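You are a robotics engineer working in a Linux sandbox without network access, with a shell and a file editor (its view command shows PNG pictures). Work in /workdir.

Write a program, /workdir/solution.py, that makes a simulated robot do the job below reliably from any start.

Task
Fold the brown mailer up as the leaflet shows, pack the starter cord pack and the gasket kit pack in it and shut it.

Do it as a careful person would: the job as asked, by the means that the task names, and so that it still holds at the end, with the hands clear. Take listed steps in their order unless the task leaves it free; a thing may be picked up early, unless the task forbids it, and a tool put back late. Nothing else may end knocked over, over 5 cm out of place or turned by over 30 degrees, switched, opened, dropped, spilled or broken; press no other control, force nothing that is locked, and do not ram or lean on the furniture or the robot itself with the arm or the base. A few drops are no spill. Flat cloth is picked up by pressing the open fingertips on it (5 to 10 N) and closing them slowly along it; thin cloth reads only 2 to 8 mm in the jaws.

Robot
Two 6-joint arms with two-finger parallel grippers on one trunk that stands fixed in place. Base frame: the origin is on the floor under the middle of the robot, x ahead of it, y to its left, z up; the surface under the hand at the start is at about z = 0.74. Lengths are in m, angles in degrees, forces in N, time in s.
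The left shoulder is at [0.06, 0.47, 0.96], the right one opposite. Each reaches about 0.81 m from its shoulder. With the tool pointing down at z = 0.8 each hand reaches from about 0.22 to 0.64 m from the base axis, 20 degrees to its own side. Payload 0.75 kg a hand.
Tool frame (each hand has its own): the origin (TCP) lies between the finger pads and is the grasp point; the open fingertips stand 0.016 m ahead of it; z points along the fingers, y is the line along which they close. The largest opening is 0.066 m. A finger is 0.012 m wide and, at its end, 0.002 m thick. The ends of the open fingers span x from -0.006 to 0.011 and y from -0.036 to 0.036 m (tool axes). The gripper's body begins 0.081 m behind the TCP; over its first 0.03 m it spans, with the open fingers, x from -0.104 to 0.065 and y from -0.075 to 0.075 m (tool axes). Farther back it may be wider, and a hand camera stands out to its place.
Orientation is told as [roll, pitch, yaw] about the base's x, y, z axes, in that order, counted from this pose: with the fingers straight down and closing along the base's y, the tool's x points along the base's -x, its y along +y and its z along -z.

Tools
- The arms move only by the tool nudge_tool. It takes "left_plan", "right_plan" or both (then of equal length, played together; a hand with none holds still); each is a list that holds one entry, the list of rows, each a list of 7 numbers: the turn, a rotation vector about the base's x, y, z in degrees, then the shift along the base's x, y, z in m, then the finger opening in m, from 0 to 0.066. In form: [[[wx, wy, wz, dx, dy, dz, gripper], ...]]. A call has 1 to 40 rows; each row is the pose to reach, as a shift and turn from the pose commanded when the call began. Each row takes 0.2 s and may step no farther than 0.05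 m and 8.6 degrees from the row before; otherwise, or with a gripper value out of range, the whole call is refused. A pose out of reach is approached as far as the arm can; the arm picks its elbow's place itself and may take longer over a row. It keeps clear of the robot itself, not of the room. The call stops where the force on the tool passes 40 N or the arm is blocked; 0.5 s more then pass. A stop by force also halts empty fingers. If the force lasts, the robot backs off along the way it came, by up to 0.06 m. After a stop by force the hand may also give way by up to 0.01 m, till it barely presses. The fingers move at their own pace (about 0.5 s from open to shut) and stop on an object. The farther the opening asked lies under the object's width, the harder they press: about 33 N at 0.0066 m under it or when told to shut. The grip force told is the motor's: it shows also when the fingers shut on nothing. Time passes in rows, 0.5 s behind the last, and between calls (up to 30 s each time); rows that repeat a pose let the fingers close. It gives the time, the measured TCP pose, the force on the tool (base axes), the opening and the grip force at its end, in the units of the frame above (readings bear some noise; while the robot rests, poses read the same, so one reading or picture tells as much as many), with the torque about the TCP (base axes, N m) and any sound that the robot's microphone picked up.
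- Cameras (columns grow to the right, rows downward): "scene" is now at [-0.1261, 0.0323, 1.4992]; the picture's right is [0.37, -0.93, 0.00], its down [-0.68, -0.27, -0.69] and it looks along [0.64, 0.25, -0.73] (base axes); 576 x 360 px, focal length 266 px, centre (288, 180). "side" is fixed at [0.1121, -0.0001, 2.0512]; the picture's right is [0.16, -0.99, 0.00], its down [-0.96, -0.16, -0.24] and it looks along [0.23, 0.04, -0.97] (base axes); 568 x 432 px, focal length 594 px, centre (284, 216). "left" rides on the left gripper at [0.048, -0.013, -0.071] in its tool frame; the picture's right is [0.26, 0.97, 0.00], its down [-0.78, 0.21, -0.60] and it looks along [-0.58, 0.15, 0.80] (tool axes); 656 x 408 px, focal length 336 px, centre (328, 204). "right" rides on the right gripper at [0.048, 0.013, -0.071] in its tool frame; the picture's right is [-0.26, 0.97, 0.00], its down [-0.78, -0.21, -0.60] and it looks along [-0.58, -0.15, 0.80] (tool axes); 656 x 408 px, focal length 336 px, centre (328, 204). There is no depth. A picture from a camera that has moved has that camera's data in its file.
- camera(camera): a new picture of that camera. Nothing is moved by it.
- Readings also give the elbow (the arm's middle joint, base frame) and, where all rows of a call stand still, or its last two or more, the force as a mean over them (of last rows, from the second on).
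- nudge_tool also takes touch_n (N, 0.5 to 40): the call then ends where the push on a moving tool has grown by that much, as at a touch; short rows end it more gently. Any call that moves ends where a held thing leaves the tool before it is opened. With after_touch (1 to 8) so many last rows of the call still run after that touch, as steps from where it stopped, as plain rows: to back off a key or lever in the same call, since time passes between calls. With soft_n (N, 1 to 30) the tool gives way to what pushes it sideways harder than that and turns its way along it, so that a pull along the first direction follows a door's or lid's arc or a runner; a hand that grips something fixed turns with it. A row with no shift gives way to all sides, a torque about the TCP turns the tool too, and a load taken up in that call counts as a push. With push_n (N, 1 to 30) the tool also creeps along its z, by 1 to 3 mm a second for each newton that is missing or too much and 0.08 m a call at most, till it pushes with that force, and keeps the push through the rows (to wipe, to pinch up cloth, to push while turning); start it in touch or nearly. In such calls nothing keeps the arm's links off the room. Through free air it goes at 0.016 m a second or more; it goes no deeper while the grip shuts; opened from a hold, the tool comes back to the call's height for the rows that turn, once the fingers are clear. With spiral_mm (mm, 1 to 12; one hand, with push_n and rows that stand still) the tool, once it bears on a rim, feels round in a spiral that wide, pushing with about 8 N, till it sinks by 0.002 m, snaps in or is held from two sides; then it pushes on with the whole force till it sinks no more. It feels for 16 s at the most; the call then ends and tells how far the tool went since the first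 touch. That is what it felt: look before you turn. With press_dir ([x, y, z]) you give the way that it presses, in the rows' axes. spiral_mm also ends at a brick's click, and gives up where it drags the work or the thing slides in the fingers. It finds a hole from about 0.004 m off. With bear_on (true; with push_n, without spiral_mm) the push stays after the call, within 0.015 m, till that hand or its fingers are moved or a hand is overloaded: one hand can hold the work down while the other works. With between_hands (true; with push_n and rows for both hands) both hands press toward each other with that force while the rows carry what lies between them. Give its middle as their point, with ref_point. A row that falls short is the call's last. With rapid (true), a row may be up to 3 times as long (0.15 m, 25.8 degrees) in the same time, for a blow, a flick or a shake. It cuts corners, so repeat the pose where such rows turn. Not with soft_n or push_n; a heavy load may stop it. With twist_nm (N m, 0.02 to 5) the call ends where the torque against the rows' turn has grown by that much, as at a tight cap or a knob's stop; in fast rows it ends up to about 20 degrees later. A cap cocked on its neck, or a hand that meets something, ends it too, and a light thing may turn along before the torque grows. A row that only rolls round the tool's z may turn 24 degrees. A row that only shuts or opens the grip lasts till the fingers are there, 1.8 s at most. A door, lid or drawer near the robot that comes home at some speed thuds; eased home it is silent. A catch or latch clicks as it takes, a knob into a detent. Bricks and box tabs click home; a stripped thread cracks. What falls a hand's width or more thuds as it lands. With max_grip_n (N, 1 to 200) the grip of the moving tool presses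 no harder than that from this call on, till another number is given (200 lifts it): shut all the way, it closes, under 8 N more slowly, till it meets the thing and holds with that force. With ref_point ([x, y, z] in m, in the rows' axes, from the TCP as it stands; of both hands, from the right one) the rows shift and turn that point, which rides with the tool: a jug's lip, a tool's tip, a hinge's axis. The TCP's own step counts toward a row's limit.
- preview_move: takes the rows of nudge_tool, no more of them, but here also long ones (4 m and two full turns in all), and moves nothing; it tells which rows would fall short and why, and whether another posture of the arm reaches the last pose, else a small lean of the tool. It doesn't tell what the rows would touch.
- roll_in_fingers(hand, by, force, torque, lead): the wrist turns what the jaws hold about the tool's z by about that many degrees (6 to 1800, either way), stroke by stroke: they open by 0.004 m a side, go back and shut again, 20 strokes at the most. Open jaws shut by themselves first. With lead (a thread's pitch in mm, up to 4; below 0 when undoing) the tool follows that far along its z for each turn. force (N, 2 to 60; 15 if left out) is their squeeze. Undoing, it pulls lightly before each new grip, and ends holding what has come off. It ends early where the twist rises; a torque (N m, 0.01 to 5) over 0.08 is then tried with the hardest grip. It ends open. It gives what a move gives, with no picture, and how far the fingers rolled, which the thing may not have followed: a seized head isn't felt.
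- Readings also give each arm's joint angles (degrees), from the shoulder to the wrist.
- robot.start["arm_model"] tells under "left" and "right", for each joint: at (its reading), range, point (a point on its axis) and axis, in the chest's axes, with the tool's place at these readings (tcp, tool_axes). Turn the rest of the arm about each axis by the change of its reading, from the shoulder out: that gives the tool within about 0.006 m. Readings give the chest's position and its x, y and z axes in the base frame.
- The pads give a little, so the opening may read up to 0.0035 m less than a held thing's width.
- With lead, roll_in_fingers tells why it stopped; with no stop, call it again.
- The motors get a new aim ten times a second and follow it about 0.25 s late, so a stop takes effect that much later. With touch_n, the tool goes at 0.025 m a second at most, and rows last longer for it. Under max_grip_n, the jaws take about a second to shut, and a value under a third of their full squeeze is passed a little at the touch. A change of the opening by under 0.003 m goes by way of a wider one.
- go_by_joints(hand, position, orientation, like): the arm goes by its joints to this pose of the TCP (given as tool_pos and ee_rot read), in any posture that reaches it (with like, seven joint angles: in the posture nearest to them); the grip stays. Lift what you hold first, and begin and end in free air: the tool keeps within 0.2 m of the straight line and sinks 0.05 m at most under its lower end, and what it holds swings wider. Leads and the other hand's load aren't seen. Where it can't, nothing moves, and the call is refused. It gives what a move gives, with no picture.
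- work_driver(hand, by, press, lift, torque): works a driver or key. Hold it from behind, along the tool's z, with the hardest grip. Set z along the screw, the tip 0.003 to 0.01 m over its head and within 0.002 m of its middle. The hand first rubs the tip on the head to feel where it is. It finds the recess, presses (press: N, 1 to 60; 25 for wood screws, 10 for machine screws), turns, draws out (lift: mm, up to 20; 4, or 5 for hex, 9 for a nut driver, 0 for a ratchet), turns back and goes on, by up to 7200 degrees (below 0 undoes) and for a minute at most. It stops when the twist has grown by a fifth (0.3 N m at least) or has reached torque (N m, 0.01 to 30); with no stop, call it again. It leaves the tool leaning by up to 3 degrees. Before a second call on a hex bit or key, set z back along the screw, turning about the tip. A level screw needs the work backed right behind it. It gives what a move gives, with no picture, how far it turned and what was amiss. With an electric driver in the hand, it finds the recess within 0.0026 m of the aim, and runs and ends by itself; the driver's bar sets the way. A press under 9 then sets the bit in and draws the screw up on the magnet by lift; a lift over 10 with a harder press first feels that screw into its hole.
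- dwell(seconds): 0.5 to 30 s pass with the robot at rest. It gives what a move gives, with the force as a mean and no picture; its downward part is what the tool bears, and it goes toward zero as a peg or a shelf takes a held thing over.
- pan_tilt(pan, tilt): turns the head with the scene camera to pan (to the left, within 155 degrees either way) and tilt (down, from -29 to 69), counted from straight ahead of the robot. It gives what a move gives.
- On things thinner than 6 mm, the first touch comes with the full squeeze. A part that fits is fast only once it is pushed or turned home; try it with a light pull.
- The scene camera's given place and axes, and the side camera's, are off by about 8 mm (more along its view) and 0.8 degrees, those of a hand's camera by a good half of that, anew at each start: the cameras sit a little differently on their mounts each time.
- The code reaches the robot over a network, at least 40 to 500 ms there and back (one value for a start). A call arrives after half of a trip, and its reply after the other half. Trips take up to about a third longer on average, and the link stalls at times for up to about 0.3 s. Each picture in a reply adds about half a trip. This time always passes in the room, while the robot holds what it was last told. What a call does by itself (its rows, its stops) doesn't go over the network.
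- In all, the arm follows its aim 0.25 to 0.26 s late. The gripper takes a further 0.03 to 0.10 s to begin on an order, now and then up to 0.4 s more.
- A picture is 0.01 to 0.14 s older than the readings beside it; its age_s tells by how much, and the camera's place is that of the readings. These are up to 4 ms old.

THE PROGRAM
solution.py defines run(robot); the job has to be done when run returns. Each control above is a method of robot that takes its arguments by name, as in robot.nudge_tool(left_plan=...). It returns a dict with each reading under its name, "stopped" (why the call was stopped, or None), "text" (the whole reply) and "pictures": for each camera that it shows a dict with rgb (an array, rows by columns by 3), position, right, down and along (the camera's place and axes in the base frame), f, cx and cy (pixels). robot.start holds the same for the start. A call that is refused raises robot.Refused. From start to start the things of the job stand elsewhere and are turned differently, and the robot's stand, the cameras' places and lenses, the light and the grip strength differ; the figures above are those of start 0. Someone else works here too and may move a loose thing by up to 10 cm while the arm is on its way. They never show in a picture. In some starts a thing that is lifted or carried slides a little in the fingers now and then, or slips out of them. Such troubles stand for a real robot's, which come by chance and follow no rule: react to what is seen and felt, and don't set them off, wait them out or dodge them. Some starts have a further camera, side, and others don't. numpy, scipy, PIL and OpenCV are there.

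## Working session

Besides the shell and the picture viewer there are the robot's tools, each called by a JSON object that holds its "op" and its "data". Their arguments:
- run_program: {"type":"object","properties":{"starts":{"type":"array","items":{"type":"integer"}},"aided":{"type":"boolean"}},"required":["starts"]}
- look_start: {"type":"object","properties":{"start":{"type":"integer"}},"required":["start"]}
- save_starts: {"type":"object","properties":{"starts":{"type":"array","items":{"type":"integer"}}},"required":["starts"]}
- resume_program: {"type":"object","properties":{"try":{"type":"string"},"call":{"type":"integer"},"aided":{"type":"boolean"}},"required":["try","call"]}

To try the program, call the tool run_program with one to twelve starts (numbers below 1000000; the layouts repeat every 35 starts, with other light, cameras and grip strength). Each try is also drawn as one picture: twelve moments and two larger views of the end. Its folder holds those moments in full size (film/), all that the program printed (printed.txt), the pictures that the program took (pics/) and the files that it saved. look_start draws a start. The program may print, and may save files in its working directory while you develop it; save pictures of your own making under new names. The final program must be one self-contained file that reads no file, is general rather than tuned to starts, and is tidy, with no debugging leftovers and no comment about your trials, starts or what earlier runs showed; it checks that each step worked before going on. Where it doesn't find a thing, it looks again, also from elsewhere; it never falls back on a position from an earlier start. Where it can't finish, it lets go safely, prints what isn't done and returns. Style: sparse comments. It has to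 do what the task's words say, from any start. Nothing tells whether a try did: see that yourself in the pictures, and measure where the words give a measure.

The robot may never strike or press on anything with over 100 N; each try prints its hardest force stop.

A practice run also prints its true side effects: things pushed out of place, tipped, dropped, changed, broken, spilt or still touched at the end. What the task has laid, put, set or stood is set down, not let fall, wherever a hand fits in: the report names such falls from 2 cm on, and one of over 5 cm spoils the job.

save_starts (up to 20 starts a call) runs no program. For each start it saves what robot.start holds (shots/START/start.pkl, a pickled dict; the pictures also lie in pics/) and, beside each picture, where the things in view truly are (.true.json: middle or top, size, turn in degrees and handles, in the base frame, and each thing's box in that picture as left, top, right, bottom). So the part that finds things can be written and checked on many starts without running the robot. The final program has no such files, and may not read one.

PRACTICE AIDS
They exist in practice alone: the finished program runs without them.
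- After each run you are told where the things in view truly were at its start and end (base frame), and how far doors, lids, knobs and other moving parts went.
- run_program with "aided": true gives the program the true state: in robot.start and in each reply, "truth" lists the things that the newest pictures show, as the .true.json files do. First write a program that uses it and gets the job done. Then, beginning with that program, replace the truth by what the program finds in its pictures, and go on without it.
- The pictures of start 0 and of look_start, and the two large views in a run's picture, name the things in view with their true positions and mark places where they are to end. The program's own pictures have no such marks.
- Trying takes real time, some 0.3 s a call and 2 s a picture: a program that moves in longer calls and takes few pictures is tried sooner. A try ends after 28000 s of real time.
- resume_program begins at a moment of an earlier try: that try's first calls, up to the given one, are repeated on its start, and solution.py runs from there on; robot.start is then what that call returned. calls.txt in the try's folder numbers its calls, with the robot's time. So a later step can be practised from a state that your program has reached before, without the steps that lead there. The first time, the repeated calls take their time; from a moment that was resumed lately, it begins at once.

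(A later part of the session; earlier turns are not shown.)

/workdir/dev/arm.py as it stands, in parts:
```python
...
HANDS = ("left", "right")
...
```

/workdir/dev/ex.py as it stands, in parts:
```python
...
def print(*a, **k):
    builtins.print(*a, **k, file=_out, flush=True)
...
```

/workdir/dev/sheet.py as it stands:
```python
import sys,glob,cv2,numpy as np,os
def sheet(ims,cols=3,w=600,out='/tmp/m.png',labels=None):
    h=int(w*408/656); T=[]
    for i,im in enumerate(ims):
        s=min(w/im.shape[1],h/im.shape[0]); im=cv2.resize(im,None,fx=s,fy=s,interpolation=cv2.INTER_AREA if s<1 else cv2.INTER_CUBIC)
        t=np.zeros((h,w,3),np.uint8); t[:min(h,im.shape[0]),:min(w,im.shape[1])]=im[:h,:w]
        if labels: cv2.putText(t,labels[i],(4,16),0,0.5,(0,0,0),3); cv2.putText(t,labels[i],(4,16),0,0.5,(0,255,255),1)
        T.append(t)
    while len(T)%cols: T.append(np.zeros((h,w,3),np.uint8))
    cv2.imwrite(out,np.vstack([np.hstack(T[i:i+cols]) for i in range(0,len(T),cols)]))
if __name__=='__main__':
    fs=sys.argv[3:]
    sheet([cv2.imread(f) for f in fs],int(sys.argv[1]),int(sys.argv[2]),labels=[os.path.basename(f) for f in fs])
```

```bash
ls -d /workdir/runs/* | tail -13
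```

```text
/workdir/runs/061_start4
/workdir/runs/062_start0
/workdir/runs/062_start1
/workdir/runs/062_start10
/workdir/runs/062_start11
/workdir/runs/062_start12
/workdir/runs/062_start15
/workdir/runs/062_start17
/workdir/runs/062_start20
/workdir/runs/062_start31
/workdir/runs/062_start32
/workdir/runs/062_start6
/workdir/runs/062_start8
```

```bash
cd /workdir/dev; cat lib.py; cat > data.py <<'E'
from lib import *
import pickle,glob
def load(run,n):
    return pickle.load(open(f'/workdir/runs/{run:03d}_start{n}/log.pkl','rb'))
def pics(L,cam=None,tag=None):
    return [e for e in L if e.get('cam') and (cam is None or e['cam']==cam) and (tag is None or e['tag']==tag)]
def bgr(e): return np.ascontiguousarray(np.asarray(e['pictures'][e['cam']]['rgb'])[...,::-1]).astype(np.uint8)
S62=[15,8,17,11,12,10,0,1,20,31,32,6]
E
cat > t43.py <<'E'
from data import *
from sheet import sheet
ims=[];lab=[]
for n in [15,8,17,11]:
    L=load(62,n)
    for t in (33,43,55): ims.append(bgr(pics(L,'scene',f'scene{t}')[0])); lab.append(f'{n} {t}')
sheet(ims,3,560,labels=lab)
E
python3 t43.py; cat /workdir/runs/062_start15/out.txt
```

```text
import sys,os
os.chdir('/workdir/dev')
for _f in ('kin.py','model.py','see.py','arm.py','plan.py','geo.py'): exec(open(_f).read())
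exec(open('ex.py').read().replace("open('out.txt', 'w')","sys.stdout"))
left (-25, 20, -40, 0.26, 0) 23.6 [ 19.   5. 120.  24.  59. -69.] [0.008 1.062]
left (105, 30, 110, 0.3, 0) 26.8 [ 73.  -9. 132. -34.  60.  -4.] [0.006 1.333]
left (55, 10, -30, 0.24, 0) 30.6 [ 51.   1. 125.  -5.  44.  49.] [0.004 0.67 ]
left (-5, 70, -130, 0.3, 0) 36.0 [-19.  23. 133.  61.  80. -28.] [0.005 0.942]
left (75, 50, -160, 0.3, 1) 41.1 [ 83. -12. 148. 109. -49. 101.] [0.001 0.527]
left (-35, 55, -90, 0.26, 1) 48.7 [   0.   32.  105. -137.  -84.  124.] [0.002 0.458]
left (-20, 70, -170, 0.3, 1) 57.1 [  -9.   35.  104. -125.  -92. -156.] [0.001 0.295]
right (-25, 20, -40, 0.26, 0) 71.7 [ 52.  37.  67.  20.  68. -29.] [0.012 1.255]
right (0, 25, 80, 0.27, 0) 75.6 [  50.   37.   67.   19.   59. -127.] [0.014 1.627]
right (105, 30, 110, 0.3, 0) 79.9 [ 82.  48.  42. -28.  93. -14.] [0.015 1.965]
right (55, 10, -30, 0.24, 0) 83.7 [70. 51. 40. -6. 79. 66.] [0.015 1.541]
right (-5, 70, -130, 0.3, 0) 88.1 [ 37.  27. 122. 109.  57. -20.] [0.014 1.306]
right (75, 50, -160, 0.3, 1) 93.0 [ 87.  37.  75. 125. -63.  77.] [0.002 0.65 ]
right (-35, 55, -90, 0.26, 1) 100.6 [  36.   46.   77. -120.  -71.  153.] [0.004 0.86 ]
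right (-20, 70, -170, 0.3, 1) 109.6 [  30.   43.   89. -100.  -70. -138.] [0.003 0.42 ]
```

View /tmp/m.png

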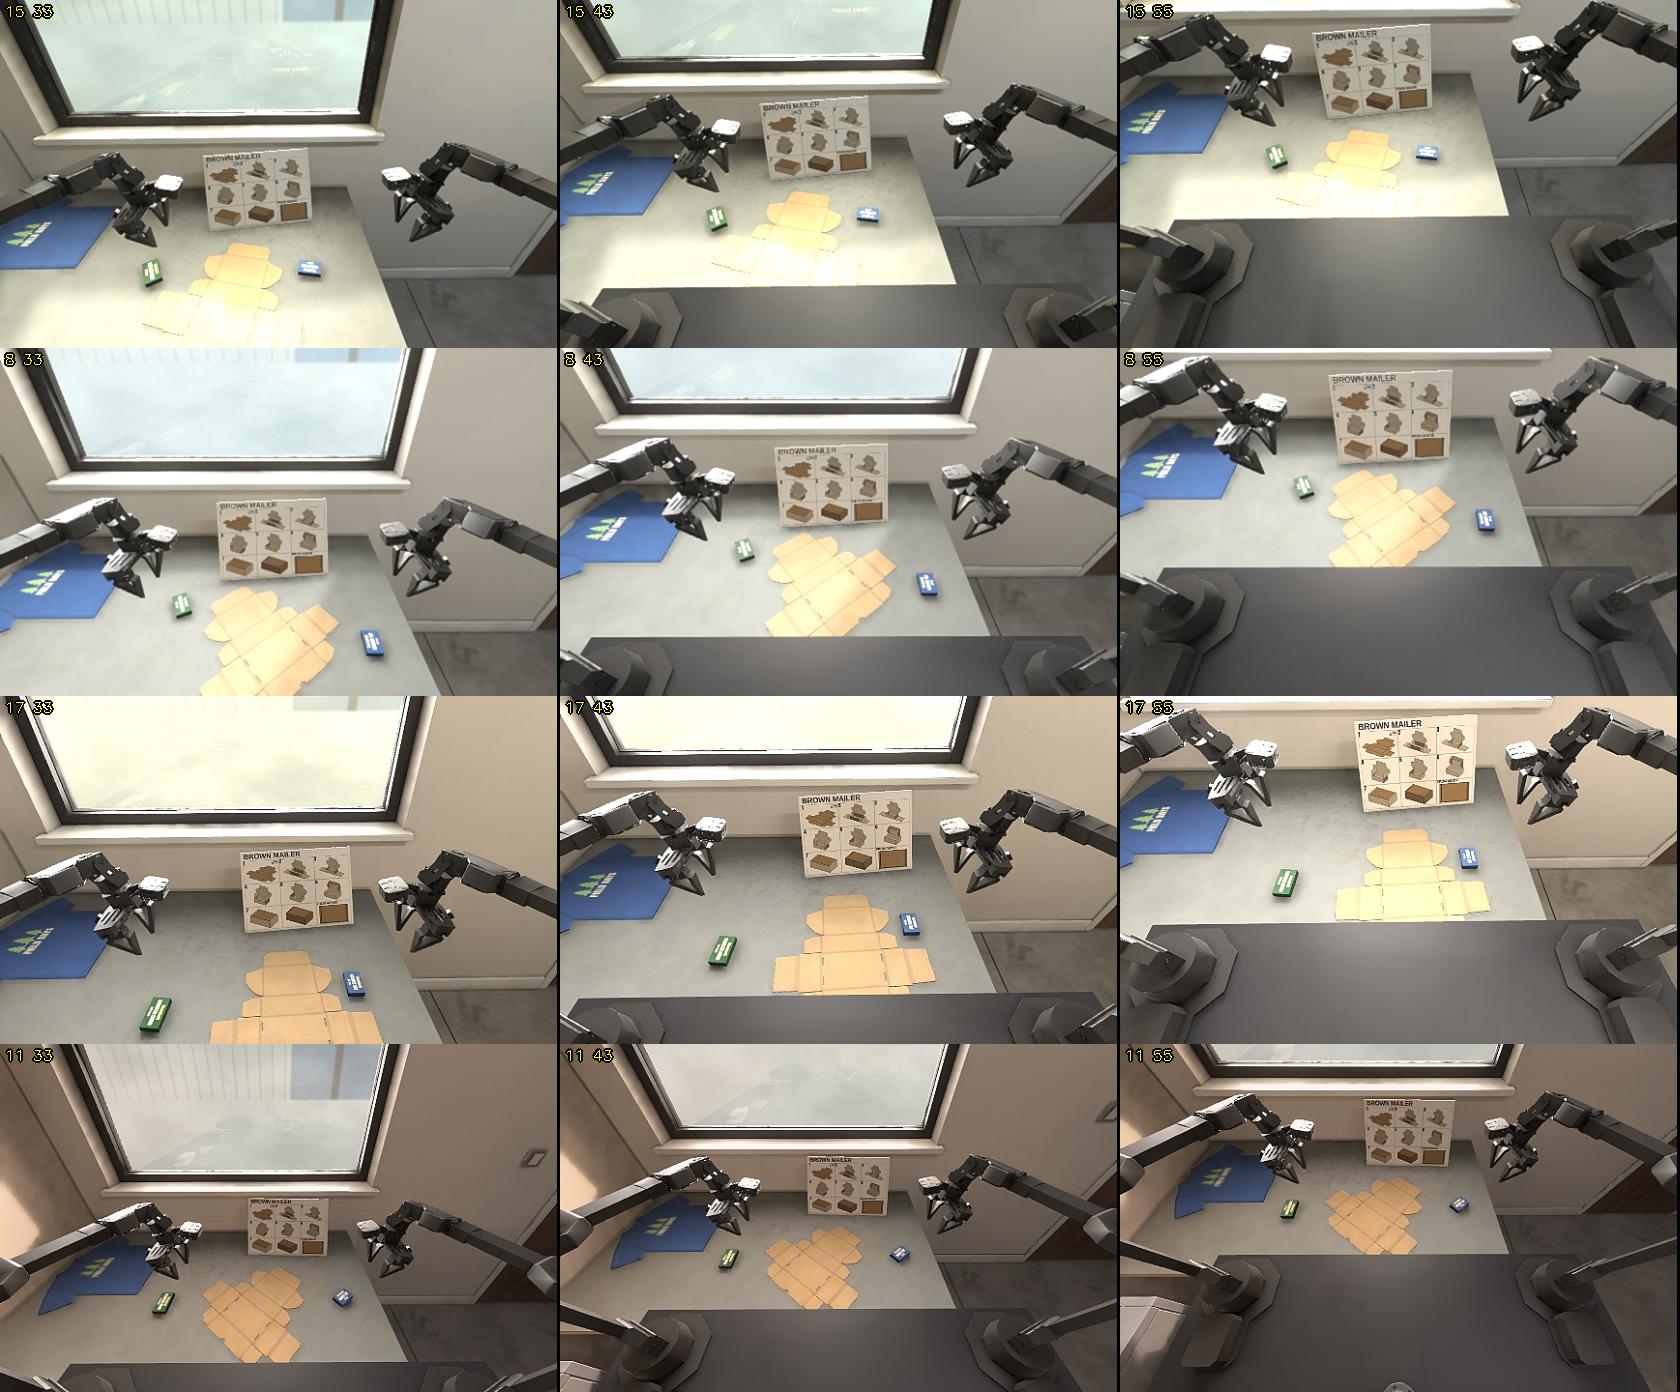

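```bash
cd /workdir/dev; cat > t44.py <<'E'
from data import *
from sheet import sheet
ims=[];lab=[]
for n in S62:
    L=load(62,n)
    for h in HANDS: ims.append(bgr(pics(L,h,'rest')[0])); lab.append(f'{n} {h}')
sheet(ims,4,440,labels=lab)
E
python3 t44.py
```

```text
(no output)
```

View /tmp/m.png

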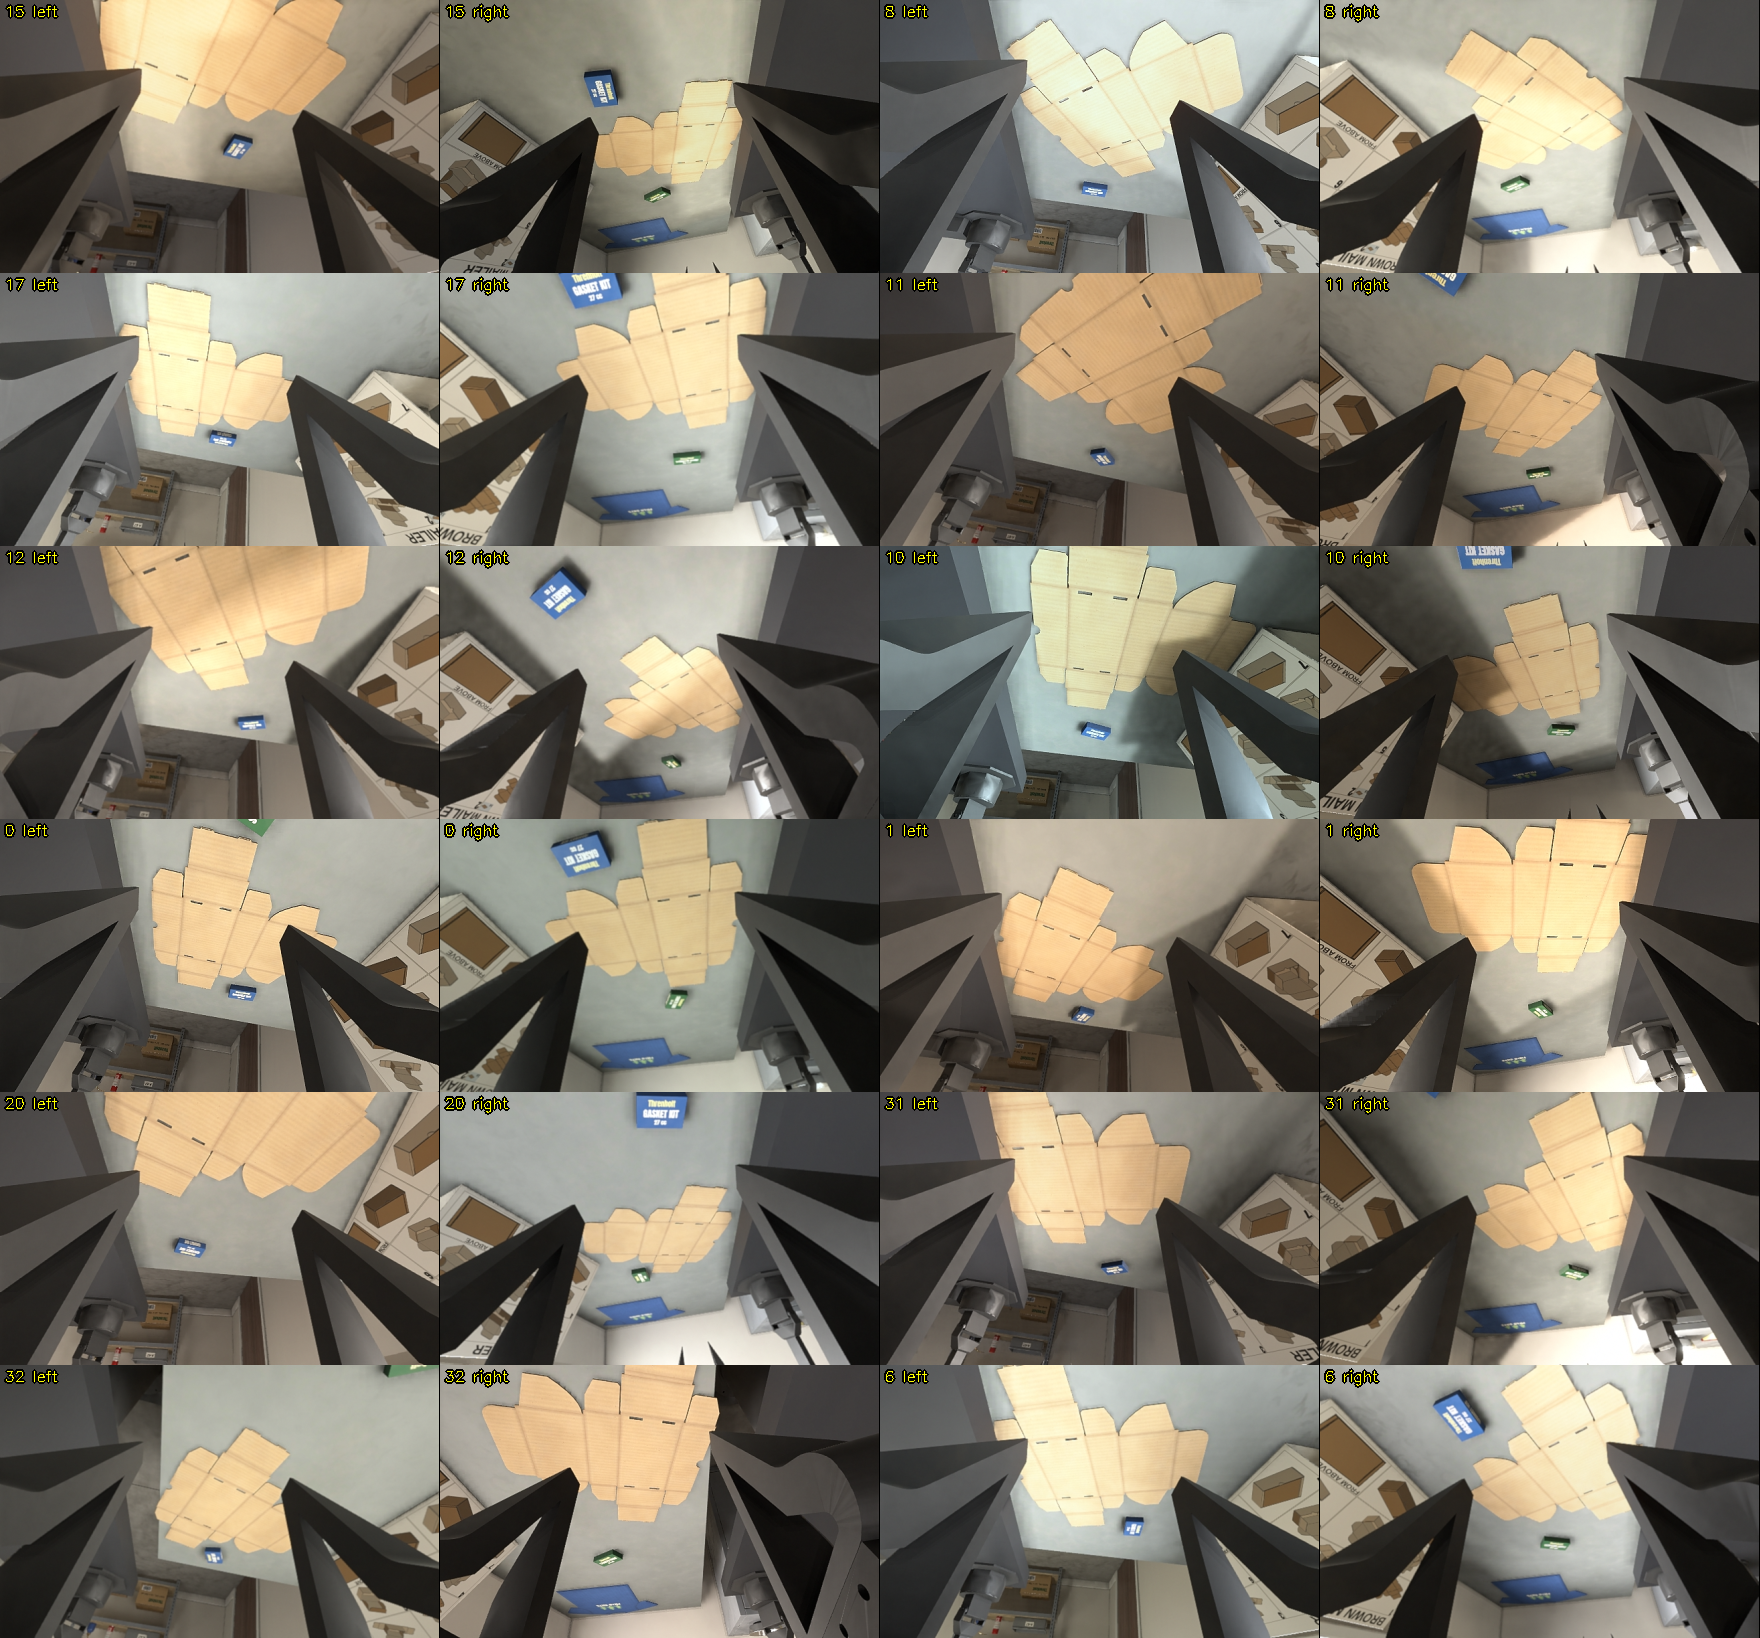

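```bash
cd /workdir/dev; cat > t45.py <<'E'
from data import *
from sheet import sheet
def cardness(rgb):
    rgb=cv2.GaussianBlur(np.asarray(rgb,np.float32),(0,0),0.8)
    R,G,B=rgb.transpose(2,0,1)
    ch=(R-B)/(R+B+30)
    lit=(R+B>120)
    lo=np.percentile(ch[lit],25)
    k=(1+lo)/(1-lo)
    tan=R-k*B
    return tan,tan/(R+k*B+30),lo
ims=[];lab=[]
for n in [15,8,17,11,10,1]:
    L=load(62,n)
    for e in [pics(L,'scene','scene33')[0],pics(L,'left','rest')[0],pics(L,'right','rest')[0],pics(L,'right','cal')[2]]:
        tan,c,lo=cardness(e['pictures'][e['cam']]['rgb'])
        ims.append(cv2.applyColorMap(np.clip(c*640+64,0,255).astype(np.uint8),cv2.COLORMAP_TURBO)); lab.append(f'{n} {lo:.2f}')
    print(n,[[round(float(cardness(e['pictures'][h]['rgb'])[2]),2) for e in pics(L,h)] for h in HANDS])
sheet(ims,4,440,labels=lab)
E
python3 t45.py
```

```text
15 [[0.09, 0.09, 0.09, 0.09, 0.09, 0.09, 0.09, 0.1, 0.09], [0.06, 0.06, 0.06, 0.06, 0.06, 0.06, 0.06, 0.06, 0.06, 0.06]]
8 [[-0.02, -0.02, 0.01, -0.02, -0.01, -0.01, -0.02, -0.02, -0.01, -0.02], [0.03, 0.03, 0.04, 0.04, 0.04, 0.05, 0.04, 0.04, 0.04, 0.04]]
17 [[0.01, 0.0, 0.02, 0.01, 0.01, 0.03, 0.01, 0.0, 0.01, 0.01], [0.01, 0.01, 0.01, 0.01, 0.01, 0.04, 0.01, 0.01, 0.01, 0.01]]
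11 [[0.06, 0.07, 0.07, 0.05, 0.06, 0.07, 0.06, 0.06, 0.07, 0.07], [0.04, 0.04, 0.08, 0.06, 0.06, 0.07, 0.06, 0.06, 0.07, 0.06]]
10 [[-0.06, -0.05, -0.04, -0.06, -0.05, -0.03, -0.05, -0.05, -0.05, -0.05], [0.04, 0.03, 0.05, 0.03, 0.04, 0.12, 0.04, 0.04, 0.06, 0.04]]
1 [[0.08, 0.08, 0.09, 0.08, 0.09, 0.11, 0.08, 0.08, 0.12, 0.08], [0.06, 0.07, 0.07, 0.06, 0.07, 0.08, 0.07, 0.07, 0.07, 0.07]]
```

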